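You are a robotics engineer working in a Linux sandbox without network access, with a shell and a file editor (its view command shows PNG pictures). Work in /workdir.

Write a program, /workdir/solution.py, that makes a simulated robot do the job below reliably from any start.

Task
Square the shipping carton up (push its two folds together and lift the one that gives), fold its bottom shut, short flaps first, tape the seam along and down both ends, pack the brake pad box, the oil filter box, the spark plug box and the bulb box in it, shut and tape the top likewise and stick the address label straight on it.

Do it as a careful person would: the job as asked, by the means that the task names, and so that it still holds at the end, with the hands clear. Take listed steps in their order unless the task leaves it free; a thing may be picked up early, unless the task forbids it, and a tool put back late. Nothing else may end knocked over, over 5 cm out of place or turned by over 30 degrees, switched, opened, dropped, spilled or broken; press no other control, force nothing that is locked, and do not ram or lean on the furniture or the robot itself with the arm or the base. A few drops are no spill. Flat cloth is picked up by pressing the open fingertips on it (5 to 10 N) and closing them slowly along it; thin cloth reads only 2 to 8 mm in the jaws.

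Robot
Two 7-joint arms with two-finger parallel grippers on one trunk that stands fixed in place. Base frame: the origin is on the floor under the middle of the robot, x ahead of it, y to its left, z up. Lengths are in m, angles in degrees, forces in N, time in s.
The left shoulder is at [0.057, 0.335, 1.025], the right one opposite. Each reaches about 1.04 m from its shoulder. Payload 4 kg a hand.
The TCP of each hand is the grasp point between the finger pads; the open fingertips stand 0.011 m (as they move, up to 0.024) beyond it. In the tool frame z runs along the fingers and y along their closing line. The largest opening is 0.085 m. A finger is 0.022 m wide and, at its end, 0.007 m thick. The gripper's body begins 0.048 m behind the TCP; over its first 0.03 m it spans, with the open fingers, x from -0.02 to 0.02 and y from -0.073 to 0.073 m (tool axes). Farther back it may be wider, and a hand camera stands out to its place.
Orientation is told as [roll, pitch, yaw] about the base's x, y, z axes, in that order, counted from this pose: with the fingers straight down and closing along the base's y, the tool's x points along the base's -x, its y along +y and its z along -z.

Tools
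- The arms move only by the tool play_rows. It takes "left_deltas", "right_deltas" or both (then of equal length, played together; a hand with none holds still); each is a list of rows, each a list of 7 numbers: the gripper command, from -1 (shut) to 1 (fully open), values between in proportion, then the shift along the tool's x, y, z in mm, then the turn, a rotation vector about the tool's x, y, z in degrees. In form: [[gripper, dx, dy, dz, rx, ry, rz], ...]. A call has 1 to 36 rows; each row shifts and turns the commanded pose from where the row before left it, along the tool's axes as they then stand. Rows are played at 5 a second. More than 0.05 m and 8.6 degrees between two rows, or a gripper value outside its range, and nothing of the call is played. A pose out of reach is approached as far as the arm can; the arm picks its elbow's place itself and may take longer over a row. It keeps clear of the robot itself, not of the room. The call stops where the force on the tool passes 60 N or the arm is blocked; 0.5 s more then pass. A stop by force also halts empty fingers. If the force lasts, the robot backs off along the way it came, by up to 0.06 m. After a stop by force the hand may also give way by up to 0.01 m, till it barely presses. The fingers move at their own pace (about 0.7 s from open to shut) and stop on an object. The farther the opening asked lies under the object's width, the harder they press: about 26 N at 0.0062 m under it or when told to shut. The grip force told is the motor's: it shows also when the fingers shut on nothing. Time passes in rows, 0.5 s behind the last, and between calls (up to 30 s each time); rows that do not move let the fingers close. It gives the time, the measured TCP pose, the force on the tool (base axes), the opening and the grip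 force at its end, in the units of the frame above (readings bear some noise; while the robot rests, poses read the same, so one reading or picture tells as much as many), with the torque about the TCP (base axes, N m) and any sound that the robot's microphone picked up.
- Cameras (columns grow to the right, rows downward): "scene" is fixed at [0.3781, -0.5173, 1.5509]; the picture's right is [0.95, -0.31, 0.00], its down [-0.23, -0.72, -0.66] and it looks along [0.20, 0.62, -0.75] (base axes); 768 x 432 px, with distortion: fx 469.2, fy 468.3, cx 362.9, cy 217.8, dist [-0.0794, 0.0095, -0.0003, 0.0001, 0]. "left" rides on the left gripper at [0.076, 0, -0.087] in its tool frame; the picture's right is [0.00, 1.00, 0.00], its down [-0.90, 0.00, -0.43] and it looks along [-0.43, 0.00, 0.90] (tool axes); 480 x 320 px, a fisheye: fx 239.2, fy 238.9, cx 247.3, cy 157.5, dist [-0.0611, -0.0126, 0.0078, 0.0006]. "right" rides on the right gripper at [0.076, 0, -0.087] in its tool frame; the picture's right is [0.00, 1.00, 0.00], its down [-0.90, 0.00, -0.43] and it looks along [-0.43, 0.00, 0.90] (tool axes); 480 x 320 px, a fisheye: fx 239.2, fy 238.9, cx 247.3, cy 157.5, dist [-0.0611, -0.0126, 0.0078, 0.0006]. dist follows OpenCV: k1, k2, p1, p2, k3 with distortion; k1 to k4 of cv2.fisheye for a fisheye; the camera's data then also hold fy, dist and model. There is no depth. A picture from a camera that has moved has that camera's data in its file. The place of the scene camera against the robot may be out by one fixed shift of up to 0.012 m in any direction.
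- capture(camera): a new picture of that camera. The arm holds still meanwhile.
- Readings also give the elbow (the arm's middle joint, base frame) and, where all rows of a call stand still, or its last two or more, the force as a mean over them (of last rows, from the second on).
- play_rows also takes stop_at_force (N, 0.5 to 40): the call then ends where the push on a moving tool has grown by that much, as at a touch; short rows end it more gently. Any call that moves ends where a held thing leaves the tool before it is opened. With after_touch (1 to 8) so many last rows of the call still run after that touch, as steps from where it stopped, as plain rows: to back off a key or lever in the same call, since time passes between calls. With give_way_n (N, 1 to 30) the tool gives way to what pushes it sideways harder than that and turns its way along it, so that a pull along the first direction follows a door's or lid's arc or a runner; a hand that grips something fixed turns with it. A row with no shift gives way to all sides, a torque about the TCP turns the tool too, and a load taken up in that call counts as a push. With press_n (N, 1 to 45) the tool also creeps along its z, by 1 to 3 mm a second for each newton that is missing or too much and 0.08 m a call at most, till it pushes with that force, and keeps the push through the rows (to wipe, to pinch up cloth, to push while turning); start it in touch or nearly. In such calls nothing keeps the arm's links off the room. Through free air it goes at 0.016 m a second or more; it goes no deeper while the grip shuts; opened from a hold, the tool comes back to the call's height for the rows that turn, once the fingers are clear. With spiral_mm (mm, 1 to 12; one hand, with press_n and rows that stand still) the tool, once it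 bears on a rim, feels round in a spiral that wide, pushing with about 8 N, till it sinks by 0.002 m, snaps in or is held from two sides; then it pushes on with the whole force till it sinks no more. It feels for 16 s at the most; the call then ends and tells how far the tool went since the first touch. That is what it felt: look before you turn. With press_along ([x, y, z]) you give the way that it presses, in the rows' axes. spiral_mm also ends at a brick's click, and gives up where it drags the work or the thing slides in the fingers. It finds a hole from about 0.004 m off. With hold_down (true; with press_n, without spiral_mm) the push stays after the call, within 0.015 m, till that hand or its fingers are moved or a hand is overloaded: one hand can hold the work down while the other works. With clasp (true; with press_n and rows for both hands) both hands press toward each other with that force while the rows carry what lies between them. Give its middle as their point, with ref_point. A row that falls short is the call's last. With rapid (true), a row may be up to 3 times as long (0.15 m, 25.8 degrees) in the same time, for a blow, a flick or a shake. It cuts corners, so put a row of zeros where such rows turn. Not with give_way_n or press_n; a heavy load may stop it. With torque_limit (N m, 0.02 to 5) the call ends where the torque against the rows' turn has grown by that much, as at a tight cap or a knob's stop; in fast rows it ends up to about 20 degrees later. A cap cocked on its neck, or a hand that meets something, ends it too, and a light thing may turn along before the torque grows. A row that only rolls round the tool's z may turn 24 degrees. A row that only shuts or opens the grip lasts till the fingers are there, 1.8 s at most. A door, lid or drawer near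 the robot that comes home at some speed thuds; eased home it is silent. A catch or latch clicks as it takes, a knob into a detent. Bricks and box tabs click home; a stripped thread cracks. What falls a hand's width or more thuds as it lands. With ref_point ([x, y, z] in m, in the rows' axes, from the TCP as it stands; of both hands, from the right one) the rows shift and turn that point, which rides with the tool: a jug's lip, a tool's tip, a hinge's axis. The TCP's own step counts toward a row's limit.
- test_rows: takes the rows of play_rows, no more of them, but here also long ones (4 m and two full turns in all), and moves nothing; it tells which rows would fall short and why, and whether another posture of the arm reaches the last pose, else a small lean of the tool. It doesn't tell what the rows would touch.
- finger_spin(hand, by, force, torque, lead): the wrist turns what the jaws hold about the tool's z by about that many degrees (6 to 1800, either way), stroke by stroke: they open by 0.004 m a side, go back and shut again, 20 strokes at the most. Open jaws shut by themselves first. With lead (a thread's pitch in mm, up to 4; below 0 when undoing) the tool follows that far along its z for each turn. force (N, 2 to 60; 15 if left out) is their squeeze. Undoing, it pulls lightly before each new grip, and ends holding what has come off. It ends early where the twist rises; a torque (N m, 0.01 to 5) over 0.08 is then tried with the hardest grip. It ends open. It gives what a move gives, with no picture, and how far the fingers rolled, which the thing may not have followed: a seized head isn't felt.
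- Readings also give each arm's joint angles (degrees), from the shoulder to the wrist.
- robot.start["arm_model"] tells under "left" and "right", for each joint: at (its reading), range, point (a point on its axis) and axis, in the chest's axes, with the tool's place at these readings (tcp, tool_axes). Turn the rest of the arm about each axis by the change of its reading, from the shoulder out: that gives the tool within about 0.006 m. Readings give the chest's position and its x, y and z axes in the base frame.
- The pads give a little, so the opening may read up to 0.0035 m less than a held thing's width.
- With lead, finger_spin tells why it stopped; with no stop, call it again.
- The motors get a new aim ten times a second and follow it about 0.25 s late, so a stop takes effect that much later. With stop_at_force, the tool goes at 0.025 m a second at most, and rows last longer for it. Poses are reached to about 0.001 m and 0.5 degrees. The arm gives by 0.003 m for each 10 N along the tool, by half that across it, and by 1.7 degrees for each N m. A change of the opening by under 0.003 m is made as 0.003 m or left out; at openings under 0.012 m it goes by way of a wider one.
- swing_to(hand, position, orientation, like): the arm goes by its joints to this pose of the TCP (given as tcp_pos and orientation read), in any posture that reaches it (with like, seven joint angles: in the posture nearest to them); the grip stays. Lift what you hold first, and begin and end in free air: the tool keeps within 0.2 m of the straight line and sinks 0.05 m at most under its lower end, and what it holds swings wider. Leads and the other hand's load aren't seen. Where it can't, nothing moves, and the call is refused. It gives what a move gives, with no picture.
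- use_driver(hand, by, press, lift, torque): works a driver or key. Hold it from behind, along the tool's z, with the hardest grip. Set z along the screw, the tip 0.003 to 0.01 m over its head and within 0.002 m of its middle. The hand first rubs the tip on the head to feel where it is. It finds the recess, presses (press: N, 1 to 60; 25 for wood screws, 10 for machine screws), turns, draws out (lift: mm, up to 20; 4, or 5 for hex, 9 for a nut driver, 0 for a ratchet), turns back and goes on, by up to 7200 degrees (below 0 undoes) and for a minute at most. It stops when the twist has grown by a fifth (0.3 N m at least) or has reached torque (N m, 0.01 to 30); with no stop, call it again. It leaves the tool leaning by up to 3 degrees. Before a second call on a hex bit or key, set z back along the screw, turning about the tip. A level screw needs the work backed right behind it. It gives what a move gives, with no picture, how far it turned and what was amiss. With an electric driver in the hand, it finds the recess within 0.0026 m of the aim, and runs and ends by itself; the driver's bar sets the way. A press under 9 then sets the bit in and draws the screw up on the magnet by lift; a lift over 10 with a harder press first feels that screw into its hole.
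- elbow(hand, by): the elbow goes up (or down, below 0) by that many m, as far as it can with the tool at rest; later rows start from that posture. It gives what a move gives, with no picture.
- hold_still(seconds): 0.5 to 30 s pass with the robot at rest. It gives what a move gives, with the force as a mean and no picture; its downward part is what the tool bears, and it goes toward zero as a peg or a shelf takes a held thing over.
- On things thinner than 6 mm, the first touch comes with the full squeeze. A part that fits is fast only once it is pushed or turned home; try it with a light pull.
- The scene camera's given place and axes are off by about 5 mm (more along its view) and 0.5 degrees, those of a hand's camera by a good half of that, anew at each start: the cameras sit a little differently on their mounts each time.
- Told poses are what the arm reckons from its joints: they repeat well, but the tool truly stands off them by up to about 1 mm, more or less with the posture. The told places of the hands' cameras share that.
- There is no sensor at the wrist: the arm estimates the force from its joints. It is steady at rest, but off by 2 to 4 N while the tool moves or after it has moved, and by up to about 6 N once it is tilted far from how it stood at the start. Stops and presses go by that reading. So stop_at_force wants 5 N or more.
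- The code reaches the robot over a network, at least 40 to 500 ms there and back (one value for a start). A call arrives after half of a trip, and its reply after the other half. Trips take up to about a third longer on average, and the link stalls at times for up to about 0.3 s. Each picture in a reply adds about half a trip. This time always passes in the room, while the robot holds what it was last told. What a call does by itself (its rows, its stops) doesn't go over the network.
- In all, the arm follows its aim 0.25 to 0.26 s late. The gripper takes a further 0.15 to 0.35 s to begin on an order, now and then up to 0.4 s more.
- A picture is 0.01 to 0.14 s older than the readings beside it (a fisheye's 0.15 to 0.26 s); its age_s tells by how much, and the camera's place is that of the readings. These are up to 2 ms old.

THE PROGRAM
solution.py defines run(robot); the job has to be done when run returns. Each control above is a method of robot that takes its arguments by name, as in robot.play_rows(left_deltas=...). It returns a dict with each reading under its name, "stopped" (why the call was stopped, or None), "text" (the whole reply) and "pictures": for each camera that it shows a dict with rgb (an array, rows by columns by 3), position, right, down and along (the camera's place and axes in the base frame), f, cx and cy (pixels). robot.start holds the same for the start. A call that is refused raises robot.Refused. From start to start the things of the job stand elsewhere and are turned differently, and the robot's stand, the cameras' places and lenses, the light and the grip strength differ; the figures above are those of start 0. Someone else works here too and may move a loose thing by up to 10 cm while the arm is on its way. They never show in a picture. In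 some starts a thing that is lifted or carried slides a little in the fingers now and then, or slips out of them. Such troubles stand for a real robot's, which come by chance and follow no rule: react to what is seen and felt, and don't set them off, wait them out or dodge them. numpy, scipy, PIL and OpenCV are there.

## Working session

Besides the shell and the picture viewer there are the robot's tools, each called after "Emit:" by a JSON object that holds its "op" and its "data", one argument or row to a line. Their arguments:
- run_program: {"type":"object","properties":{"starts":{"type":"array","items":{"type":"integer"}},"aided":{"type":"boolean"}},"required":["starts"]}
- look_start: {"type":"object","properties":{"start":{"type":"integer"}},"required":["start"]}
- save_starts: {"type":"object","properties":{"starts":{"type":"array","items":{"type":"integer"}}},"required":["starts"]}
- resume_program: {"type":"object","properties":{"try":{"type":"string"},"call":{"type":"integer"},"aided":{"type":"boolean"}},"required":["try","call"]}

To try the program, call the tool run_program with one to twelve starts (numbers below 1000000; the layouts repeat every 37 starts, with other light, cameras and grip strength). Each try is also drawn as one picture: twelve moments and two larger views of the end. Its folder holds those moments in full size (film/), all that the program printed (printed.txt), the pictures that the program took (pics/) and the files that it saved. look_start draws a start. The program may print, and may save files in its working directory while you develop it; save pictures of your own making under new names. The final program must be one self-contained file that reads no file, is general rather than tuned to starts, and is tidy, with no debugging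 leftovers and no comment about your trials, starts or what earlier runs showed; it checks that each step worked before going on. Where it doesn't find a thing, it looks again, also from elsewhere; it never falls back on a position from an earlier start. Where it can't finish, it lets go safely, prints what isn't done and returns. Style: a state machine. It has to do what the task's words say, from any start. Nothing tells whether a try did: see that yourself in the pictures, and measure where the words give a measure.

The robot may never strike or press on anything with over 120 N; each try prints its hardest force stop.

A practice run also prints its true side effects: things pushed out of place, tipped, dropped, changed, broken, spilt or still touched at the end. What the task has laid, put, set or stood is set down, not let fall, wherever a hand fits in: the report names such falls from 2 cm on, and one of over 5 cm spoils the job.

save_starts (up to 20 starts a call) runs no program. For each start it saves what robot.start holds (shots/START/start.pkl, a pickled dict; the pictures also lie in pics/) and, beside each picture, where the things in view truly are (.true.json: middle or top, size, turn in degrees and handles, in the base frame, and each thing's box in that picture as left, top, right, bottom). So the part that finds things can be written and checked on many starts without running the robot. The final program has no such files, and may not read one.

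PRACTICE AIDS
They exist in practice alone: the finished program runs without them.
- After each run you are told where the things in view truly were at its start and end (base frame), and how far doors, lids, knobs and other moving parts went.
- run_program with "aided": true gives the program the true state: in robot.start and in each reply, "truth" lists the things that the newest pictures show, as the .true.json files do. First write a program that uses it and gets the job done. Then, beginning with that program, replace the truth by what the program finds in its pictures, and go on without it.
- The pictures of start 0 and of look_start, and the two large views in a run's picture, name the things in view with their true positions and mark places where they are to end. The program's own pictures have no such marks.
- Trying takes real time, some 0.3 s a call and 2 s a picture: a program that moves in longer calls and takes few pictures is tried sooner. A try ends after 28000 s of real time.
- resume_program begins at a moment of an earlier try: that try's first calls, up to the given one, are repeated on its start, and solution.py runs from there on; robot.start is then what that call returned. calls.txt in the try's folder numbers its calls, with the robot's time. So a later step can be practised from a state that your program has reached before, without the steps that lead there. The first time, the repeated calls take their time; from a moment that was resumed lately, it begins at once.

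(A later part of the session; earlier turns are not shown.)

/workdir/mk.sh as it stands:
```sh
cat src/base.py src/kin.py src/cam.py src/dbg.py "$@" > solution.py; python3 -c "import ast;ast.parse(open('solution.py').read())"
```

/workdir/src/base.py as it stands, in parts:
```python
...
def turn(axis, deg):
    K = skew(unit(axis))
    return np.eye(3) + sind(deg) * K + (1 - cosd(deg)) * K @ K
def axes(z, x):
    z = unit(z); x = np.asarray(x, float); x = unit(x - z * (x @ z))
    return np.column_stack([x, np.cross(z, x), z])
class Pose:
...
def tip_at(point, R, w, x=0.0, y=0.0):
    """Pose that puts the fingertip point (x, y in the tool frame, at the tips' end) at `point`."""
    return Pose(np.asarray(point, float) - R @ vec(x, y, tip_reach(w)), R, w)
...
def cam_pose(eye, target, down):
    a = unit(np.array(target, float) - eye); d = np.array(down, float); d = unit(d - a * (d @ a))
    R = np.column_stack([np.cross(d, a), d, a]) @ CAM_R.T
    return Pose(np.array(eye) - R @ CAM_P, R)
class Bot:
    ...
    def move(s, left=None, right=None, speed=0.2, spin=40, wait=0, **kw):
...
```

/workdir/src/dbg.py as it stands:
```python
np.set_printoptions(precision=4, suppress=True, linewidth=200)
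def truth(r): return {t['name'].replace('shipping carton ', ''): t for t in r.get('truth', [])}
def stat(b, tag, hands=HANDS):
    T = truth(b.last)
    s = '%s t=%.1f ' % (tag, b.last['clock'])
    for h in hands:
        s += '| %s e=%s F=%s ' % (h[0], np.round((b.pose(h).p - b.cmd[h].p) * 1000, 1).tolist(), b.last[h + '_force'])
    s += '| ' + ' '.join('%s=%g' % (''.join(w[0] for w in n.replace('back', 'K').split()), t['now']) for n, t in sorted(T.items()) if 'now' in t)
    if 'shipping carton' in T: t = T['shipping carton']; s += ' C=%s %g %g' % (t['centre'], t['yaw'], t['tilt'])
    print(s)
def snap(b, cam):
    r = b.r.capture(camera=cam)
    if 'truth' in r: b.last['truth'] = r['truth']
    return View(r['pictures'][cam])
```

```bash
cd /workdir; cat src/kin.py src/cam.py; cat exp/e1.py; cat exp/e4.py; cat dev.py mont.py
```

```text
class Kin:
    def __init__(s, start, hand):
        m = start['arm_model'][hand]
        o = np.array(start['chest position']); A = np.array(start['chest axes']).T
        s.at = np.array(m['at']); s.lo, s.hi = np.array(m['range']).T
        s.pt = np.array(m['point']) @ A.T + o; s.ax = np.array([unit(a) for a in m['axis']]) @ A.T
        s.tcp = A @ m['tcp'] + o; s.R = Rot.from_matrix(A @ np.array(m['tool_axes']).T).as_matrix()
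        s.K = [skew(a) for a in s.ax]; s.K2 = [k @ k for k in s.K]
    def fk(s, q):
        R = np.eye(3); t = np.zeros(3); P = []; Z = []
        d = np.radians(np.asarray(q) - s.at)
        for i in range(7):
            P.append(R @ s.pt[i] + t); Z.append(R @ s.ax[i])
            R = R @ (np.eye(3) + np.sin(d[i]) * s.K[i] + (1 - np.cos(d[i])) * s.K2[i])
            t = P[-1] - R @ s.pt[i]
        return R @ s.tcp + t, R @ s.R, np.array(P), np.array(Z)
    def ik(s, p, R, q, iters=60, margin=3):
        q = np.array(q, float)
        for _ in range(iters):
            p1, R1, P, Z = s.fk(q)
            e = np.r_[p - p1, 0.3 * Rot.from_matrix(R @ R1.T).as_rotvec()]
            if np.linalg.norm(e) < 2e-4: return q, True
            J = np.vstack([np.cross(Z, p1 - P).T, 0.3 * Z.T])
            for _ in range(2):
                dq = np.degrees(J.T @ np.linalg.solve(J @ J.T + 1e-4 * np.eye(6), e))
                stuck = ((q >= s.hi - margin) & (dq > 0)) | ((q <= s.lo + margin) & (dq < 0))
                if not stuck.any(): break
                J[:, stuck] = 0
            q = np.clip(q + dq * min(1, 20 / max(1e-9, abs(dq).max())), s.lo + margin, s.hi - margin)
        return q, False
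class View:
    """A picture with its camera: maps between base-frame points and pixels."""
    def __init__(s, pic):
        s.rgb = np.asarray(pic['rgb'], np.uint8)
        s.eye = np.array(pic['position'], float)
        s.R = np.column_stack([pic['right'], pic['down'], pic['along']]).astype(float)
        s.f = np.array([pic['f'], pic.get('fy', pic['f'])], float)
        s.c = np.array([pic['cx'], pic['cy']], float)
        s.dist = np.array(pic.get('dist', np.zeros(5)), float)
        s.fisheye = pic.get('model') == 'fisheye'
    def project(s, P):
        Q = (np.asarray(P, float) - s.eye) @ s.R
        k = s.dist
        if s.fisheye:
            r = np.maximum(np.hypot(Q[..., 0], Q[..., 1]), 1e-9)
            t = np.arctan2(r, Q[..., 2]); t2 = np.minimum(t, 1.3) ** 2
            d = t * (1 + t2 * (k[0] + t2 * (k[1] + t2 * (k[2] + t2 * k[3]))))
            xy = Q[..., :2] * (d / r)[..., None]
        else:
            z = np.maximum(Q[..., 2], 1e-3); x = Q[..., 0] / z; y = Q[..., 1] / z
            r2 = np.minimum(x * x + y * y, 2.0); g = 1 + r2 * (k[0] + r2 * (k[1] + r2 * k[4]))
            xy = np.stack([x * g + 2 * k[2] * x * y + k[3] * (r2 + 2 * x * x), y * g + k[2] * (r2 + 2 * y * y) + 2 * k[3] * x * y], -1)
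        return xy * s.f + s.c
    def rays(s, px):
        px = np.asarray(px, float); K = np.array([[s.f[0], 0, s.c[0]], [0, s.f[1], s.c[1]], [0, 0, 1]])
        und = cv2.fisheye.undistortPoints if s.fisheye else cv2.undistortPoints
        xy = und(px.reshape(-1, 1, 2), K, s.dist).reshape(-1, 2)
        d = np.c_[xy, np.ones(len(xy))] @ s.R.T
        return (d / np.linalg.norm(d, axis=1, keepdims=True)).reshape(px.shape[:-1] + (3,))
    def on_level(s, px, z):
        d = s.rays(px)
        return s.eye + d * ((z - s.eye[2]) / d[..., 2])[..., None]
    def sample(s, P, img=None):
        px = s.project(P).astype(np.float32)
        return cv2.remap(s.rgb if img is None else img, px[..., 0], px[..., 1], cv2.INTER_LINEAR)
def run(robot):
    b = Bot(robot)
    def cycle(top, hold=0, shift=0):
        T = truth(b.last); t0 = T['right wall']['now']; B = vec(*T['right wall']['pivot'])
        C = Pose([B[0], B[1] + 0.11, TABLE])
        def LH(y, z, lean): return C @ tip_at([0, y, z], axes([0, -sind(lean), -cosd(lean)], Y), 0.05, x=-0.011)
        def RH(y, z, lean): return C @ tip_at([0, y, z], axes([0, sind(lean), -cosd(lean)], -Y), 0.05, x=-0.011)
        def both(t, f=None):
            sh = -np.interp(t, [10, 80], [0, shift])
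            if f is None: f = np.interp(t, [2, 6, 15, 40, 90], [0.008, 0.014, 0.013, 0.007, 0.002])
            A = vec(0.11 + sh, 0.0035); Cc = A + vec(-0.22 - 0.15 * cosd(t), 0.15 * sind(t) - (0.006 if t0 > 4 else 0)); d = unit(A - Cc)
            return LH(A[0] - f * d[0], A[1], np.interp(t, [50, 90], [5, 38])) + np.interp(t, [50, 90], [0, 0.012]) * Z, RH(*(Cc + f * d), np.interp(t, [20, 90], [15, 0]))
        l, r = both(t0, -0.01)
        b.move(left=l + 0.02 * Z, right=r + 0.02 * Z)
        b.move(left=[l, both(t0)[0]], right=[r, both(t0)[1]], speed=0.04)
        w = [both(t) for t in np.linspace(t0, top, int(abs(top - t0) / 3) + 2)[1:]]
        b.move(left=[x[0] for x in w], right=[x[1] for x in w])
        peak = truth(b.last)['right wall']['now']; F = b.force('right')
        if hold: b.last = robot.hold_still(seconds=hold)
        F2 = b.force('right')
        b.move(right=[b.cmd['right'] + vec(0, -0.04, 0.005), b.cmd['right'] + vec(0, -0.10, 0.03)], speed=0.08)
        print('from', t0, 'peak', peak, 'hold', hold, F, F2, '->', truth(b.last)['right wall']['now'])
    cycle(88, 0, 0.11); cycle(88); cycle(88, 30); cycle(105); cycle(105, 10); cycle(115)
GRASP = Pose([-0.182, 0.0335, 0.0], axes(-Z, X))   # hand in gun frame (origin roller centre)
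def gun_true(T):
    t = T['red tape gun']; R = turn(Z, t['yaw'])
    return Pose(vec(*t['handles'][0]) + R @ vec(0.234, -0.0335, 0), R)
def run(robot):
    b = Bot(robot)
    b.swing('right', Pose([0.55, -0.35, 0.98], rpy(0, -15, 180)), [0,20,0,100,0,60,0])
    snap(b, 'right'); G = gun_true(truth(b.last))
    H = G @ GRASP
    b.move(right=[(H + 0.08 * Z).jaws(0.05), H + 0.004 * Z], speed=0.1)
    b.move(right=b.cmd['right'].jaws(0.0))
    hold = G.inv() @ b.cmd['right']
    def rep(tag):
        g = truth(b.last)['red tape gun']; I = (b.pose('right') @ hold.inv()).inv()
        c, h = I @ g['centre'], I @ g['handles'][0]
        print(tag, 'droop %.1f' % np.degrees(np.arctan2(h[2] - c[2], c[0] - h[0])), np.round(h * 1000), b.last['right_gripper_width'], b.last['right_grasp_force'])
    rep('grip')
    b.move(right=b.cmd['right'] + 0.02 * Z, speed=0.03); rep('lift')
    b.last = robot.hold_still(seconds=3); rep('hold')
    b.move(right=b.cmd['right'] + 0.08 * Z, speed=0.06); rep('lift')
    b.move(right=b.cmd['right'].about(b.cmd['right'].p, G.R[:, 0], 75) + vec(-0.05, 0.15, 0.05), spin=30); rep('roll')
    b.move(right=Pose([0.6, -0.15, 0.83], np.column_stack([-Z, X, -Y])) @ hold); rep('up')
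exec(open('/workdir/src/base.py').read()); exec(open('/workdir/src/kin.py').read()); exec(open('/workdir/src/cam.py').read())
import pickle, json, glob, sys
from PIL import Image
np.set_printoptions(precision=4,suppress=True,linewidth=170)
def load(f):
    d=json.load(open(f.replace('.png','.json'))); d['rgb']=np.array(Image.open(f).convert('RGB')); return View(d)
def top(v,x0,x1,y0,y1,z,res,grid=0.1):
    xs=np.arange(x1,x0,-res); ys=np.arange(y1,y0,-res)
    X,Y=np.meshgrid(xs,ys,indexing='ij')
    im=v.sample(np.stack([X,Y,np.full_like(X,z)],-1)).copy()
    if grid:
      for x in np.arange(np.ceil(x0/grid)*grid,x1,grid):
        for y in np.arange(np.ceil(y0/grid)*grid,y1,grid):
            cv2.circle(im,(int(round((y1-y)/res)),int(round((x1-x)/res))),1,(0,255,255),-1)
        cv2.putText(im,'%.2f'%x,(0,int((x1-x)/res)),0,0.33,(255,255,0))
      for y in np.arange(np.ceil(y0/grid)*grid,y1,grid*2): cv2.putText(im,'%.2f'%y,(int((y1-y)/res)-12,im.shape[0]-3),0,0.33,(255,255,0))
    return im
def tile(ims,cols,f):
    h=max(i.shape[0] for i in ims); w=max(i.shape[1] for i in ims); rows=(len(ims)+cols-1)//cols
    W=np.zeros((rows*h,cols*w,3),np.uint8)
    for k,i in enumerate(ims):
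        if i.ndim==2: i=np.dstack([i]*3)
        W[h*(k//cols):h*(k//cols)+i.shape[0],w*(k%cols):w*(k%cols)+i.shape[1]]=i
    Image.fromarray(W).save(f)
import sys,glob
from PIL import Image, ImageDraw
# usage: mont.py out cols width files...
out,cols,w=sys.argv[1],int(sys.argv[2]),int(sys.argv[3]); fs=sys.argv[4:]
ims=[]
for f in fs:
    rot=f.endswith('@r'); f=f.replace('@r','')
    crop=None
    if '@' in f:
        f,c=f.split('@'); crop=tuple(map(int,c.split(',')))
    im=Image.open(f).convert('RGB')
    if crop: im=im.crop(crop)
    if rot: im=im.rotate(180)
    im=im.resize((w,int(w*im.height/im.width)),Image.LANCZOS)
    ImageDraw.Draw(im).text((3,3),'/'.join(f.split('/')[-3:]).replace('pics/',''),fill=(255,255,0)); ims.append(im)
h=max(i.height for i in ims); rows=(len(ims)+cols-1)//cols
W=Image.new('RGB',(w*cols,h*rows))
for k,i in enumerate(ims): W.paste(i,(w*(k%cols),h*(k//cols)))
W.save(out)
```

View /workdir/start0/pics/000_scene.png

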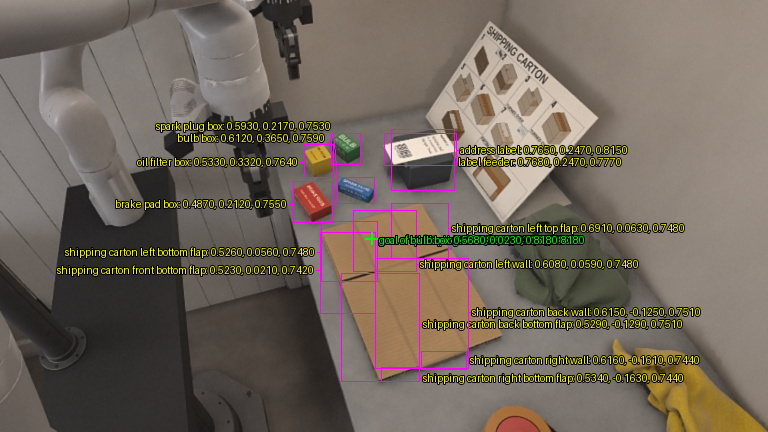

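```bash
cd /workdir; ls -t v | head -30; ls runs; cat shots/5/pics/*scene*.true.json | head -c 5000
```

```text
a.png
all2.png
all1.png
all0.png
card.png
003_start0
004_start0
005_start0
006_start5
007_start5
008_start5
009_start5
010_start5
011_start5
012_start5
013_start5
014_start1
015_start0
015_start1
015_start2
015_start3
015_start4
015_start5
015_start6
015_start7
{"time_s": 0.0, "things": [{"name": "shipping carton", "centre": [0.615, 0.01, 0.742], "size": [0.22, 0.096, 0.004], "yaw": -90.0, "tilt": 0, "foot_top_z": [0.74, 0.743]}, {"name": "brake pad box", "centre": [0.491, 0.229, 0.755], "size": [0.09, 0.052, 0.03], "yaw": 143.0, "tilt": 0, "foot_top_z": [0.74, 0.77], "box": [276, 204, 324, 233]}, {"name": "shipping carton inside", "top": [0.572, 0.01, 0.818], "size": [0.208, 0.138], "yaw": -90.0}, {"name": "oil filter box", "centre": [0.52, 0.335, 0.764], "size": [0.052, 0.052, 0.048], "yaw": -102.0, "tilt": 0, "foot_top_z": [0.74, 0.788], "box": [277, 167, 306, 201]}, {"name": "spark plug box", "centre": [0.605, 0.215, 0.753], "size": [0.085, 0.026, 0.026], "yaw": -90.0, "tilt": 0, "foot_top_z": [0.74, 0.766], "box": [336, 189, 366, 223]}, {"name": "bulb box", "centre": [0.61, 0.335, 0.759], "size": [0.07, 0.042, 0.038], "yaw": -81.0, "tilt": 0, "foot_top_z": [0.74, 0.778], "box": [312, 158, 345, 191]}, {"name": "address label", "centre": [0.762, 0.255, 0.815], "size": [0.072, 0.16, 0.0], "yaw": -90.0, "tilt": 0, "foot_top_z": [0.814, 0.816], "box": [365, 135, 441, 167]}, {"name": "shipping carton back bottom flap", "centre": [0.528, -0.14, 0.751], "handles": [[0.498, -0.176, 0.751]], "moves": "turns", "axis": [0.0, -1.0, 0.0], "pivot": [0.566, -0.14, 0.751], "now": 0.0, "shut_open": [90.0, 0.0], "box": [361, 288, 469, 400]}, {"name": "shipping carton right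 bottom flap", "centre": [0.532, -0.175, 0.744], "handles": [[0.502, -0.151, 0.744]], "moves": "turns", "axis": [0.0, 1.0, -0.03], "pivot": [0.57, -0.175, 0.744], "now": -0.0, "shut_open": [90.0, 0.0], "box": [431, 378, 468, 400]}, {"name": "shipping carton front bottom flap", "centre": [0.528, 0.01, 0.742], "handles": [[0.498, 0.045, 0.742]], "moves": "turns", "axis": [0.0, 1.0, 0.0], "pivot": [0.566, 0.01, 0.742], "now": 0.0, "shut_open": [90.0, 0.0], "box": [324, 255, 394, 334]}, {"name": "shipping carton left bottom flap", "centre": [0.532, 0.045, 0.748], "handles": [[0.502, 0.021, 0.749]], "moves": "turns", "axis": [0.0, -1.0, 0.03], "pivot": [0.57, 0.045, 0.748], "now": 0.0, "shut_open": [90.0, 0.0], "box": [326, 241, 398, 302]}, {"name": "shipping carton back wall", "centre": [0.614, -0.14, 0.751], "moves": "turns", "axis": [-1.0, 0.0, 0.0], "pivot": [0.614, -0.25, 0.749], "now": 178.0, "shut_open": [90.0, 0.0], "box": [395, 267, 517, 380]}, {"name": "shipping carton right wall", "centre": [0.614, -0.175, 0.744], "moves": "turns", "axis": [-1.0, 0.0, 0.0], "pivot": [0.614, -0.1, 0.743], "now": 2.0, "shut_open": [90.0, 0.0], "box": [470, 355, 513, 380]}, {"name": "shipping carton left wall", "centre": [0.615, 0.045, 0.748], "moves": "turns", "axis": [-1.0, 0.0, 0.0], "pivot": [0.614, -0.03, 0.749], "now": 2.0, "shut_open": [90.0, 0.0], "box": [357, 225, 437, 286]}, {"name": "label feeder", "centre": [0.765, 0.255, 0.777], "size": [0.12, 0.118, 0.075], "yaw": -90.0, "tilt": 0, "foot_top_z": [0.74, 0.815], "box": [380, 133, 440, 198]}, {"name": "shipping carton back top flap", "centre": [0.701, -0.14, 0.751], "handles": [[0.731, -0.14, 0.751]], "moves": "turns", "axis": [0.0, 1.0, 0.0], "pivot": [0.663, -0.14, 0.751], "now": 0.0, "shut_open": [90.0, 0.0], "box": [439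, 255, 548, 352]}]}
```

```bash
cd /workdir; cat exp/e2.py; cat exp/e3.py; cat runs/006_start5/calls.txt | head -20; ls runs/007*/pics runs/006*/pics
```

```text
def run(robot):
    b = Bot(robot)
    snap(b, 'right')
    b.move(right=b.cmd['right'] + 0.0046 * Z, speed=0.02)
    b.move(right=b.cmd['right'] + 0.030 * Y, speed=0.02); stat(b, 'touch')
    b.move(right=b.cmd['right'] + 0.004 * Y + 0.008 * Z, speed=0.02); stat(b, 'lift')
    for i in range(8):
        b.move(right=b.cmd['right'] + 0.004 * Y, left=b.cmd['left'] + -0.004 * Y, speed=0.02)
        T = truth(b.last); print(b.force('left'), b.force('right'), T['back wall']['pivot'], T['left wall']['pivot'], T['right wall']['pivot'], T['right wall']['now'])
        if abs(b.force('right')[1]) > 38 or T['right wall']['now'] > 3: break
    for i in range(4):
        b.move(right=b.cmd['right'] + 0.01 * Z, speed=0.02)
        T = truth(b.last); print(b.force('left'), b.force('right'), T['back wall']['pivot'], T['left wall']['pivot'], T['right wall']['pivot'], T['right wall']['now'])
def run(robot):
    b = Bot(robot)
    b.move(right=cam_pose([0.78, -0.435, 0.93], [0.78, -0.435, 0], -X)); snap(b, 'right'); print(truth(b.last)['red tape gun'])
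    b.move(right=cam_pose([0.66, -0.39, 0.98], [0.66, -0.39, 0], -X)); snap(b, 'right')
    b.move(right=cam_pose([0.58, -0.39, 0.95], [0.58, -0.39, 0], -X)); snap(b, 'right')
    b.move(right=Pose([0.55, -0.10, 0.87], axes(Y, X), 0.085), left=cam_pose([0.55, -0.17, 1.16], [0.55, -0.17, 0], Y), wait=4); snap(b, 'left'); print(b.pose('right'), b.joints('right'))
    b.move(right=Pose([0.55, -0.10, 0.87], axes(Y, Z), 0.085)); snap(b, 'left'); print(b.pose('right'))
    b.move(right=Pose([0.55, -0.10, 0.87], axes(Y, Z), 0.045), wait=6); snap(b, 'left')
    b.move(right=Pose([0.55, -0.10, 0.87], axes(Y, Z), 0.0), wait=6); snap(b, 'left')
1 8.5 s swing_to
2 17.0 s swing_to
3 20.1 s play_rows
4 20.3 s capture
5 22.0 s play_rows
6 24.0 s play_rows
7 24.2 s capture
8 24.4 s capture
9 25.9 s play_rows
10 28.6 s play_rows
11 32.3 s play_rows
12 36.4 s play_rows
13 36.6 s capture
14 36.8 s capture
15 39.5 s play_rows
16 43.2 s hold_still
runs/006_start5/pics:
000_left.json
000_left.png
000_right.json
000_right.png
000_scene.json
000_scene.png
006_scene.json
006_scene.png
009_right.json
009_right.png
010_left.json
010_left.png
017_scene.json
017_scene.png
018_right.json
018_right.png

runs/007_start5/pics:
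008_right.json
008_right.png
```

```bash
cd /workdir; for r in 008 009 010 011 012 013 014; do echo $r; ls runs/${r}_*/pics/*.png 2>/dev/null | tr '\n' ' '; echo; done; ls runs/00[345]*/pics/*.png | tr '\n' ' '
```

```text
008
runs/008_start5/pics/008_right.png 
009
runs/009_start5/pics/006_right.png runs/009_start5/pics/019_scene.png 
010
runs/010_start5/pics/006_right.png 
011

012

013
runs/013_start5/pics/006_right.png runs/013_start5/pics/008_right.png runs/013_start5/pics/011_right.png runs/013_start5/pics/013_left.png runs/013_start5/pics/016_left.png runs/013_start5/pics/018_left.png runs/013_start5/pics/021_left.png 
014
runs/014_start1/pics/000_left.png runs/014_start1/pics/000_right.png runs/014_start1/pics/000_scene.png runs/014_start1/pics/005_right.png runs/014_start1/pics/012_left.png runs/014_start1/pics/021_left.png runs/014_start1/pics/022_scene.png runs/014_start1/pics/027_left.png runs/014_start1/pics/031_left.png runs/014_start1/pics/033_scene.png 
runs/003_start0/pics/000_left.png runs/003_start0/pics/000_right.png runs/003_start0/pics/000_scene.png runs/003_start0/pics/002_right.png runs/003_start0/pics/005_left.png runs/003_start0/pics/007_right.png runs/003_start0/pics/010_right.png runs/003_start0/pics/011_scene.png runs/004_start0/pics/000_left.png runs/004_start0/pics/000_right.png runs/004_start0/pics/000_scene.png runs/004_start0/pics/002_left.png runs/004_start0/pics/005_left.png runs/004_start0/pics/007_left.png runs/004_start0/pics/009_left.png runs/004_start0/pics/012_left.png runs/004_start0/pics/016_right.png runs/004_start0/pics/018_right.png runs/004_start0/pics/020_right.png runs/004_start0/pics/022_right.png runs/004_start0/pics/025_right.png runs/004_start0/pics/027_right.png runs/005_start0/pics/000_left.png runs/005_start0/pics/000_right.png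 runs/005_start0/pics/000_scene.png runs/005_start0/pics/005_right.png runs/005_start0/pics/007_right.png runs/005_start0/pics/010_right.png runs/005_start0/pics/015_right.png runs/005_start0/pics/018_right.png runs/005_start0/pics/021_right.png runs/005_start0/pics/023_left.png runs/005_start0/pics/026_left.png runs/005_start0/pics/028_left.png runs/005_start0/pics/030_left.png runs/005_start0/pics/032_left.png runs/005_start0/pics/035_left.png runs/005_start0/pics/036_scene.png 
```

View /workdir/v/card.png

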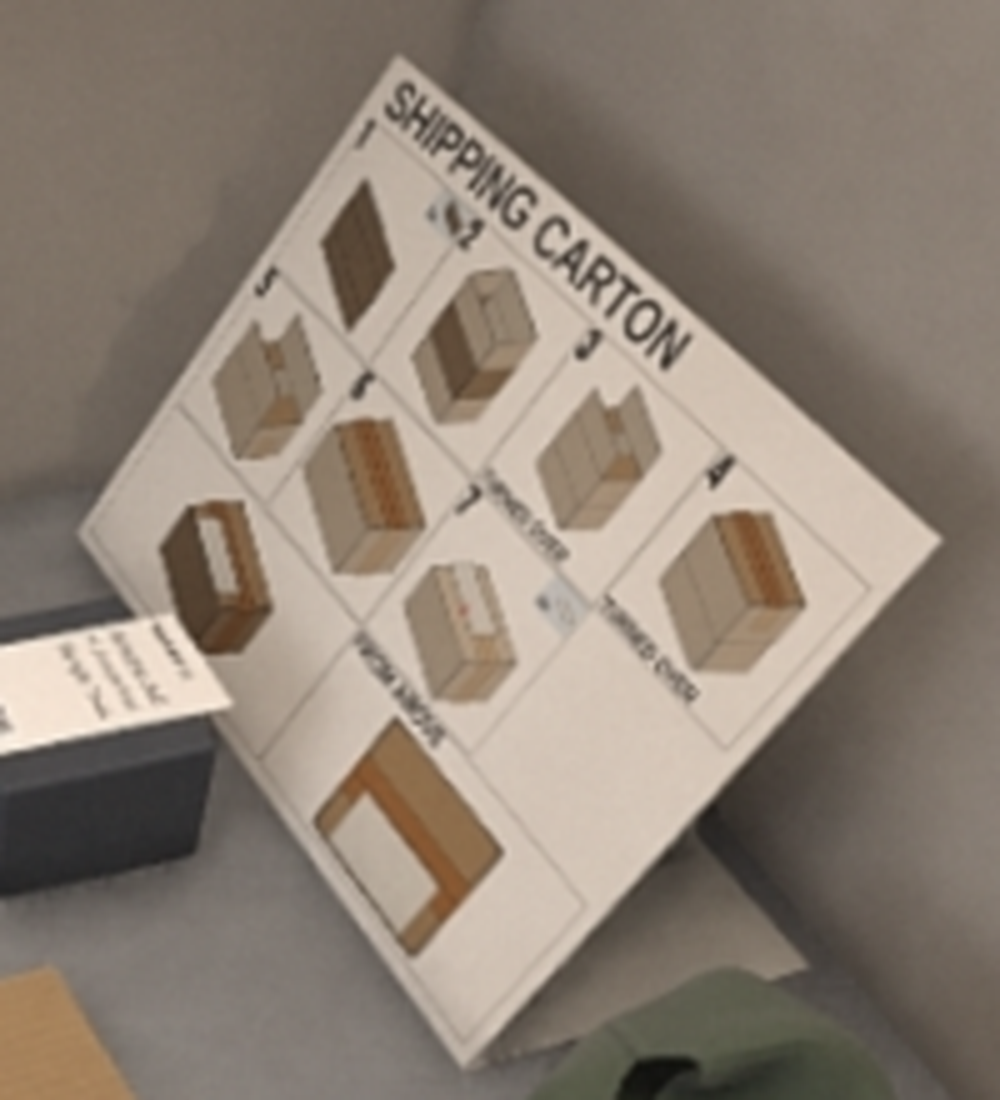

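```bash
cd /workdir; python3 mont.py v/a.png 2 720 runs/013_start5/pics/006_right.png runs/013_start5/pics/008_right.png runs/005_start0/pics/005_right.png runs/005_start0/pics/007_right.png runs/005_start0/pics/023_left.png runs/005_start0/pics/026_left.png
```

```text
(no output)
```

View /workdir/v/a.png

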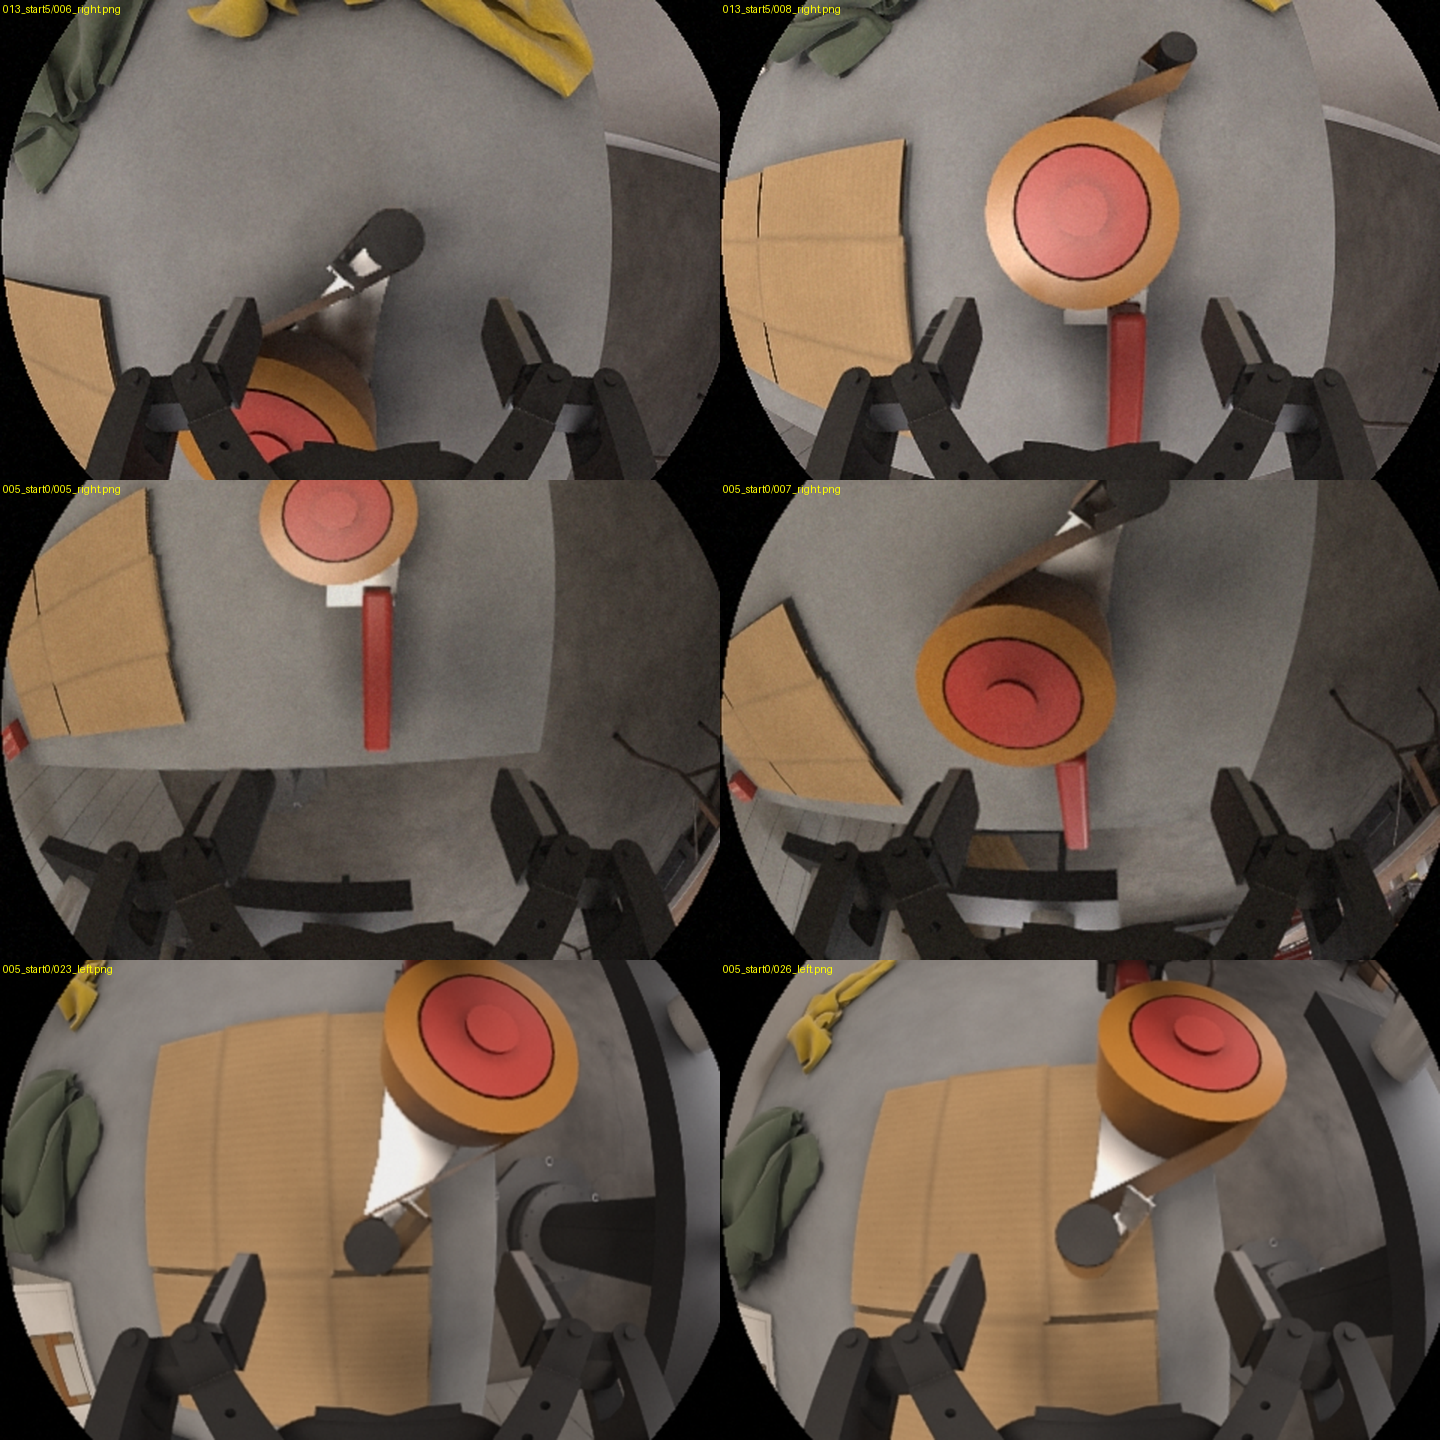

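```bash
cd /workdir; cat runs/015_start5/calls.txt; cat runs/015_start5/printed.txt; cat > exp/e5.py <<'E'
HOLD = Pose([-0.182, 0.0335, 0.004], axes(-Z, X), 0.0)
def gun(p, n):
    """roller centre at p; n = direction (deg, from u toward v) of world +Z in the gun frame"""
    R0 = np.column_stack([-Z, X, -Y])
    return Pose(p, R0 @ turn(Z, 180 - n)) @ HOLD
def run(robot):
    b = Bot(robot)
    # left hand holds the flat carton down, camera looking toward the gun
    R = axes([0, -0.3, -1], Y)
    L = tip_at([0.62, 0.0, 0.752], R, 0.085, x=0.011)
    b.move(left=[L + 0.1 * Z, L + 0.01 * Z], right=gun([0.70, -0.17, 0.79], 180))
    b.move(left=L + -0.010 * Z, speed=0.03); stat(b, 'hold')
    snap(b, 'left'); print([t for t in b.last['truth'] if 'tape' in t['name']])
    b.move(right=gun([0.70, -0.17, 0.752 + 0.012 - 0.007], 180), speed=0.03); stat(b, 'press')
    b.move(right=gun([0.66, -0.17, 0.752 + 0.012 - 0.007], 180), speed=0.03); stat(b, 'draw')
    snap(b, 'left')
    b.move(right=gun([0.60, -0.17, 0.752 + 0.012 - 0.007], 180), speed=0.03); stat(b, 'draw')
    snap(b, 'left'); print([t for t in b.last['truth'] if 'tape' in t['name']])
    print(b.last['text'])
E
sh mk.sh exp/e5.py
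```

```text
1 7.3 s swing_to
2 7.5 s capture
3 10.6 s play_rows
4 12.6 s play_rows
5 14.0 s play_rows
6 17.6 s hold_still
7 19.7 s play_rows
8 22.9 s play_rows
9 25.9 s play_rows
grip droop -0.0 [-234.   33.    0.] 0.022 40.5
lift droop -0.1 [-234.   34.   -0.] 0.022 41.1
hold droop -0.0 [-234.   33.    0.] 0.022 40.8
lift droop -0.0 [-234.   34.    0.] 0.022 40.9
roll droop -0.4 [-234.   33.   -0.] 0.022 40.8
up droop -0.0 [-234.   33.    0.] 0.022 40.5
```

Emit:
{"op": "resume_program", "data": {
  "try": "runs/015_start5",
  "call": 9,
  "aided": true
}}

```text
start 5: the program ran to its end; ended at 38 s after 8 calls; force stops 0; side effects: pk carton left is still touched; pk carton left top is still touched; pk gun is still touched; picture: runs/016_start5/film.png
truly, at the start (base frame, m): shipping carton middle [0.615, 0.01, 0.742], turned -90.0 degrees; brake pad box middle [0.491, 0.229, 0.755], turned 143.0 degrees; shipping carton inside top [0.572, 0.01, 0.818], turned -90.0 degrees; oil filter box middle [0.52, 0.335, 0.764], turned -102.0 degrees; spark plug box middle [0.605, 0.215, 0.753], turned -90.0 degrees; bulb box middle [0.61, 0.335, 0.759], turned -81.0 degrees; address label middle [0.762, 0.255, 0.815], turned -90.0 degrees; shipping carton back bottom flap middle [0.528, -0.14, 0.751], turned to 0.0 degrees (shut 90.0, open 0.0); shipping carton right bottom flap middle [0.532, -0.175, 0.744], turned to -0.0 degrees (shut 90.0, open 0.0); shipping carton front bottom flap middle [0.528, 0.01, 0.742], turned to 0.0 degrees (shut 90.0, open 0.0); shipping carton left bottom flap middle [0.532, 0.045, 0.748], turned to 0.0 degrees (shut 90.0, open 0.0); shipping carton back wall middle [0.614, -0.14, 0.751], turned to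 178.0 degrees (shut 90.0, open 0.0); shipping carton right wall middle [0.614, -0.175, 0.744], turned to 2.0 degrees (shut 90.0, open 0.0); shipping carton left wall middle [0.615, 0.045, 0.748], turned to 2.0 degrees (shut 90.0, open 0.0); label feeder middle [0.765, 0.255, 0.777], turned -90.0 degrees; shipping carton back top flap middle [0.701, -0.14, 0.751], turned to 0.0 degrees (shut 90.0, open 0.0)
truly, at the end (base frame, m): shipping carton middle [0.615, 0.009, 0.742], turned -90.0 degrees; brake pad box middle [0.491, 0.229, 0.755], turned 143.0 degrees; shipping carton inside top [0.573, 0.01, 0.818], turned -90.0 degrees; oil filter box middle [0.52, 0.335, 0.764], turned -102.0 degrees; spark plug box middle [0.605, 0.215, 0.753], turned -90.0 degrees; bulb box middle [0.61, 0.335, 0.759], turned -81.0 degrees; address label middle [0.762, 0.255, 0.815], turned -90.0 degrees; shipping carton left wall middle [0.615, 0.045, 0.748], turned to 2.0 degrees (shut 90.0, open 0.0); red tape gun middle [0.651, -0.169, 0.906], turned -179.0 degrees; shipping carton front top flap middle [0.702, 0.009, 0.742], turned to 0.0 degrees (shut 90.0, open 0.0); shipping carton left top flap middle [0.698, 0.044, 0.748], turned to 0.4 degrees (shut 90.0, open 0.0); shipping carton front bottom flap middle [0.529, 0.01, 0.742], turned to 0.0 degrees (shut 90.0, open 0.0); shipping carton left bottom flap middle [0.533, 0.045, 0.748], turned to 0.0 degrees (shut 90.0, open 0.0); shipping carton back wall middle [0.615, -0.14, 0.751], turned to 178.0 degrees (shut 90.0, open 0.0); shipping carton back top flap middle [0.701, -0.141, 0.751], turned to 0.5 degrees (shut 90.0, open 0.0); shipping carton back bottom flap middle [0.528, -0.14, 0.751], turned to 0.0 degrees (shut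 90.0, open 0.0)
truly, parts that move: shipping carton back bottom flap turns from 90 (shut) to 0 (open) degrees: 0 at the start, 0 to 0 on the way, 0 at the end; shipping carton right bottom flap turns from 90 (shut) to 0 (open) degrees: -0 at the start, -0 to -0 on the way, -0 at the end; shipping carton front bottom flap turns from 90 (shut) to 0 (open) degrees: 0 at the start, 0 to 0 on the way, 0 at the end; shipping carton left bottom flap turns from 90 (shut) to 0 (open) degrees: 0 at the start, 0 to 0 on the way, 0 at the end; shipping carton back wall turns from 90 (shut) to 0 (open) degrees: 178 at the start, 178 to 178 on the way, 178 at the end; shipping carton right wall turns from 90 (shut) to 0 (open) degrees: 2 at the start, 2 to 2 on the way, 2 at the end; shipping carton left wall turns from 90 (shut) to 0 (open) degrees: 2 at the start, 2 to 2 on the way, 2 at the end; shipping carton back top flap turns from 90 (shut) to 0 (open) degrees: 0 at the start, 0 to 0.6 on the way, 0.5 at the end
hold t=31.2 | l e=[0.9, 0.2, 9.7] F=[-4.5, 2.7, 12.7] | r e=[-0.3, -0.3, 0.0] F=[2.3, 0.5, -5.0] | Kbf=0 Ktf=0 Kw=178 fbf=0 ftf=0 lbf=0 ltf=0.3 lw=2 C=[0.615, 0.01, 0.742] -90 0
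[{'name': 'red tape gun', 'centre': [0.75, -0.171, 0.931], 'size': [0.307, 0.125, 0.058], 'yaw': 169.0, 'tilt': 90, 'foot_top_z': [0.777, 1.085], 'handles': [[0.733, -0.171, 1.024]]}]
press t=33.2 | l e=[1.0, 0.1, 9.7] F=[-4.0, 2.6, 12.6] | r e=[0.2, 0.3, 7.6] F=[2.1, -0.5, 6.0] | Kbf=0 Ktf=0.6 Kw=178 fbf=0 ftf=0 lbf=0 ltf=0.3 lw=2 C=[0.615, 0.01, 0.742] -90 0
draw t=35.2 | l e=[1.1, 0.1, 9.7] F=[-3.7, 2.5, 12.5] | r e=[1.0, 0.7, 8.1] F=[3.1, -0.7, 6.4] | Kbf=0 Ktf=0.5 Kw=178 fbf=0 ftf=0 lbf=0 ltf=0.4 lw=2 C=[0.615, 0.01, 0.742] -90 0
draw t=38.1 | l e=[1.4, -0.1, 9.7] F=[-3.3, 2.2, 12.0] | r e=[0.5, 1.2, 7.8] F=[3.3, 1.1, 8.2] | Kbf=0 Ktf=0.5 Kw=178 fbf=0 ftf=0 lbf=0 ltf=0.4 lw=2 C=[0.615, 0.009, 0.742] -90 0
[{'name': 'red tape gun', 'centre': [0.651, -0.169, 0.906], 'size': [0.307, 0.125, 0.058], 'yaw': -179.0, 'tilt': 90, 'foot_top_z': [0.752, 1.06], 'handles': [[0.634, -0.169, 0.999]]}]
clock: 38.1
left_tcp_pos: [0.6214, -0.0075, 0.7652]
left_orientation: [0.2, -16.8, -90.3]
left_force: [-3.3, 2.2, 12.0]
left_wrist_torque: [0.01, 0.21, -0.27]
left_gripper_width: 0.0857
left_grasp_force: 0.7
left_joint angles: [25.1, 58.4, 2.9, 67.4, -23.7, 49.6, -98.7]
left_elbow: [0.387, 0.183, 1.245]
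right_tcp_pos: [0.634, -0.1728, 0.9468]
right_orientation: [165.2, -89.6, -75.3]
right_force: [3.3, 1.1, 8.2]
right_wrist_torque: [0.1, -0.05, 0.47]
right_gripper_width: 0.022
right_grasp_force: 40.9
right_joint angles: [-18.3, 68.2, -6.7, 71.6, -74.3, 95.8, -40.6]
right_elbow: [0.4289, -0.458, 1.1809]
right joints allow a turn about the tool's z of: [130.0, -290.0]
chest position: [-0.0003, 0.0001, 1.0249]
chest axes: [[1.0, 0.0, 0.0004], [0.0, 1.0, -0.0001], [-0.0004, 0.0001, 1.0]]
```

```bash
cd /workdir; ls runs/016_start5/* ; python3 mont.py v/a.png 2 720 runs/016_start5/pics/*left.png runs/016_start5/film/$(ls runs/016_start5/film | tail -1)
```

```text
runs/016_start5/calls.txt
runs/016_start5/film.png
runs/016_start5/printed.txt
runs/016_start5/solution.py

runs/016_start5/film:
00_0s.png
01_7s.png
02_7s.png
03_13s.png
04_18s.png
05_18s.png
06_23s.png
07_23s.png
08_30s.png
09_35s.png
10_35s.png
11_38s.png

runs/016_start5/pics:
018_left.json
018_left.png
022_left.json
022_left.png
024_left.json
024_left.png
```

View /workdir/v/a.png

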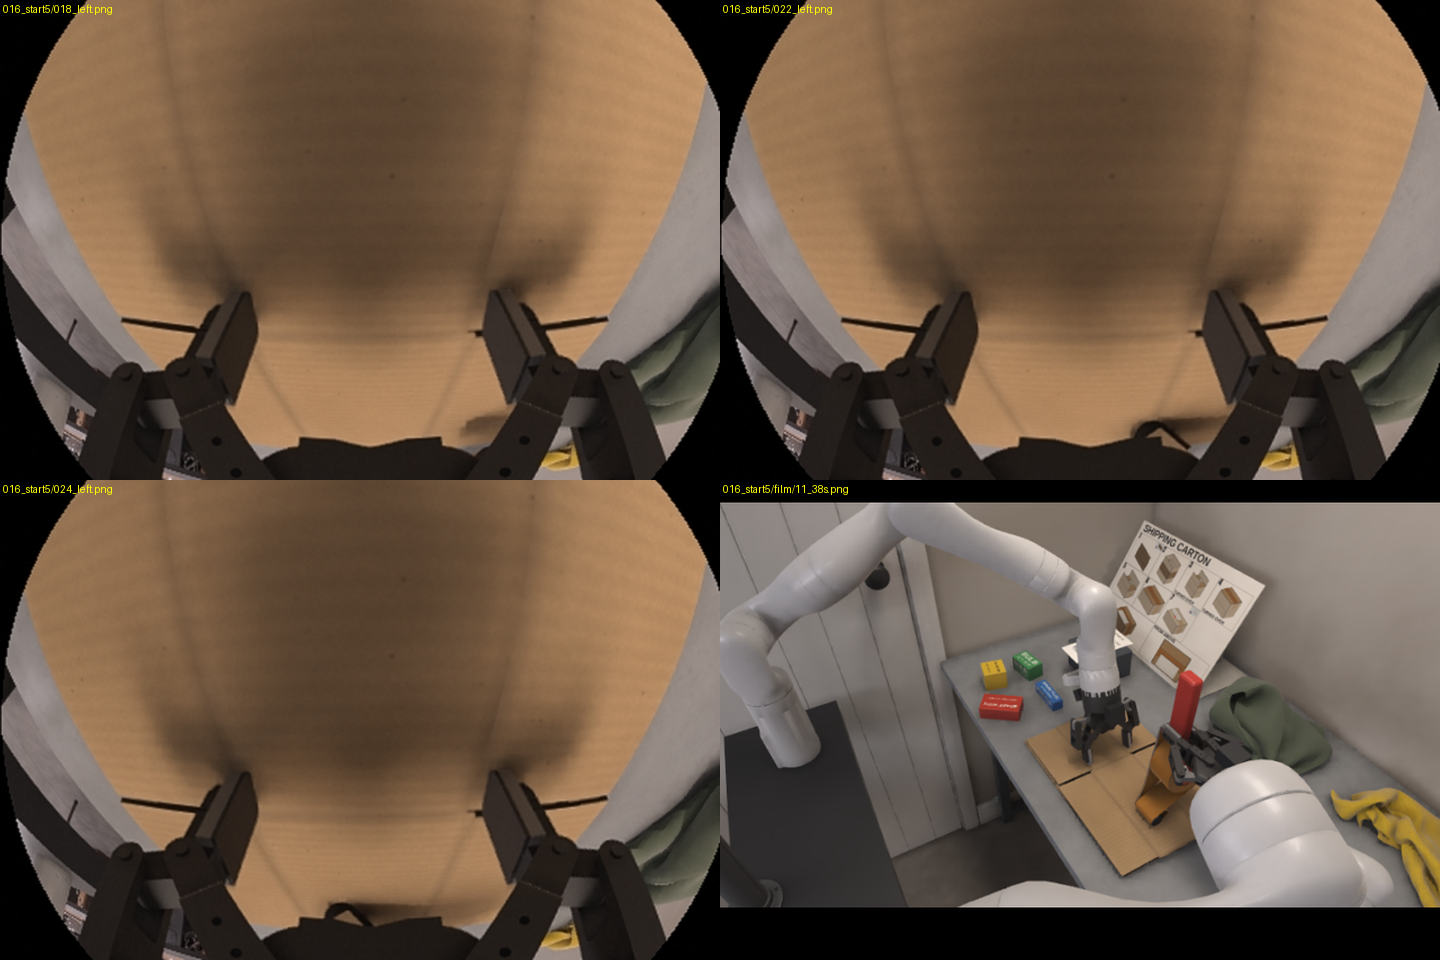

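```bash
cd /workdir; cat runs/016_start5/calls.txt | tail -3; cat > exp/e5b.py <<'E'
HOLD = Pose([-0.182, 0.0335, 0.004], axes(-Z, X), 0.0)
def gun(p, n):
    R0 = np.column_stack([-Z, X, -Y])
    return Pose(p, R0 @ turn(Z, 180 - n)) @ HOLD
def run(robot):
    b = Bot(robot)
    z = 0.752 + 0.012 - 0.007
    b.cmd['right'] = gun([0.60, -0.17, z], 180)
    b.move(left=[b.cmd['left'] + 0.08 * Z, cam_pose([0.63, -0.02, 0.90], [0.63, -0.12, 0.75], -Z)])
    snap(b, 'left')
    b.move(right=gun([0.60, -0.17, z + 0.02], 180), speed=0.02); stat(b, 'lift', ['right']); snap(b, 'left')
    b.move(right=gun([0.60, -0.17, z + 0.05], 180), speed=0.02); stat(b, 'lift', ['right']); snap(b, 'left')
    print([t for t in b.last['truth'] if 'tape' in t['name']])
E
sh mk.sh exp/e5b.py
```

```text
15 35.4 s capture
16 38.1 s play_rows
17 38.2 s capture
```

Emit:
{"op": "resume_program", "data": {
  "try": "runs/016_start5",
  "call": 17,
  "aided": true
}}

```text
start 5: the program ran to its end; ended at 47 s after 6 calls; force stops 0; side effects: pk gun is still touched; picture: runs/017_start5/film.png
truly, at the start (base frame, m): shipping carton middle [0.615, 0.01, 0.742], turned -90.0 degrees; brake pad box middle [0.491, 0.229, 0.755], turned 143.0 degrees; shipping carton inside top [0.572, 0.01, 0.818], turned -90.0 degrees; oil filter box middle [0.52, 0.335, 0.764], turned -102.0 degrees; spark plug box middle [0.605, 0.215, 0.753], turned -90.0 degrees; bulb box middle [0.61, 0.335, 0.759], turned -81.0 degrees; address label middle [0.762, 0.255, 0.815], turned -90.0 degrees; shipping carton back bottom flap middle [0.528, -0.14, 0.751], turned to 0.0 degrees (shut 90.0, open 0.0); shipping carton right bottom flap middle [0.532, -0.175, 0.744], turned to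 -0.0 degrees (shut 90.0, open 0.0); shipping carton front bottom flap middle [0.528, 0.01, 0.742], turned to 0.0 degrees (shut 90.0, open 0.0); shipping carton left bottom flap middle [0.532, 0.045, 0.748], turned to 0.0 degrees (shut 90.0, open 0.0); shipping carton back wall middle [0.614, -0.14, 0.751], turned to 178.0 degrees (shut 90.0, open 0.0); shipping carton right wall middle [0.614, -0.175, 0.744], turned to 2.0 degrees (shut 90.0, open 0.0); shipping carton left wall middle [0.615, 0.045, 0.748], turned to 2.0 degrees (shut 90.0, open 0.0); label feeder middle [0.765, 0.255, 0.777], turned -90.0 degrees; shipping carton back top flap middle [0.701, -0.14, 0.751], turned to 0.0 degrees (shut 90.0, open 0.0)
truly, at the end (base frame, m): brake pad box middle [0.491, 0.229, 0.755], turned 143.0 degrees; shipping carton inside top [0.573, 0.01, 0.818], turned -90.0 degrees; oil filter box middle [0.52, 0.335, 0.764], turned -102.0 degrees; spark plug box middle [0.605, 0.215, 0.753], turned -90.0 degrees; bulb box middle [0.61, 0.335, 0.759], turned -81.0 degrees; address label middle [0.762, 0.255, 0.815], turned -90.0 degrees; red tape gun middle [0.651, -0.17, 0.954], turned -179.0 degrees; shipping carton left wall middle [0.615, 0.045, 0.748], turned to 2.0 degrees (shut 90.0, open 0.0); shipping carton back wall middle [0.615, -0.14, 0.751], turned to 178.0 degrees (shut 90.0, open 0.0); shipping carton front top flap middle [0.702, 0.009, 0.742], turned to 0.0 degrees (shut 90.0, open 0.0); shipping carton front bottom flap middle [0.529, 0.01, 0.742], turned to 0.0 degrees (shut 90.0, open 0.0); shipping carton left top flap middle [0.698, 0.044, 0.748], turned to 0.4 degrees (shut 90.0, open 0.0); shipping carton back top flap middle [0.701, -0.141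, 0.751], turned to 0.4 degrees (shut 90.0, open 0.0); shipping carton left bottom flap middle [0.533, 0.045, 0.748], turned to -0.0 degrees (shut 90.0, open 0.0); shipping carton right wall middle [0.614, -0.176, 0.744], turned to 2.0 degrees (shut 90.0, open 0.0); shipping carton back bottom flap middle [0.528, -0.14, 0.751], turned to 0.0 degrees (shut 90.0, open 0.0)
truly, parts that move: shipping carton back bottom flap turns from 90 (shut) to 0 (open) degrees: 0 at the start, 0 to 0 on the way, 0 at the end; shipping carton right bottom flap turns from 90 (shut) to 0 (open) degrees: -0 at the start, -0 to -0 on the way, -0 at the end; shipping carton front bottom flap turns from 90 (shut) to 0 (open) degrees: 0 at the start, 0 to 0 on the way, 0 at the end; shipping carton left bottom flap turns from 90 (shut) to 0 (open) degrees: 0 at the start, 0 to 0 on the way, -0 at the end; shipping carton back wall turns from 90 (shut) to 0 (open) degrees: 178 at the start, 178 to 178 on the way, 178 at the end; shipping carton right wall turns from 90 (shut) to 0 (open) degrees: 2 at the start, 2 to 2 on the way, 2 at the end; shipping carton left wall turns from 90 (shut) to 0 (open) degrees: 2 at the start, 2 to 2 on the way, 2 at the end; shipping carton back top flap turns from 90 (shut) to 0 (open) degrees: 0 at the start, 0 to 0.6 on the way, 0.4 at the end
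lift t=44.7 | r e=[0.6, 0.1, 5.5] F=[1.3, -0.3, -5.4] | Kbf=0 Ktf=0.4 Kw=178 fbf=0 ftf=0 lbf=-0 ltf=0.4 lw=2 rw=2
lift t=47.2 | r e=[1.0, 0.1, 5.5] F=[2.0, 0.6, -4.2] | Kbf=0 Ktf=0.4 Kw=178 fbf=0 ftf=0 lbf=-0 ltf=0.4 lw=2 rw=2
[{'name': 'red tape gun', 'centre': [0.651, -0.17, 0.954], 'size': [0.307, 0.125, 0.058], 'yaw': -179.0, 'tilt': 90, 'foot_top_z': [0.799, 1.108], 'handles': [[0.635, -0.17, 1.047]]}]
```

```bash
cd /workdir; cat > last.sh <<'E'
# montage of the newest run's own pictures: last.sh [cols] [width] [glob]
d=$(ls -dt runs/*/ | head -1)
python3 mont.py v/a.png ${1:-2} ${2:-720} $(ls ${d}pics/${3:-*}.png | grep -v '/000_')
E
sh last.sh
```

```text
(no output)
```

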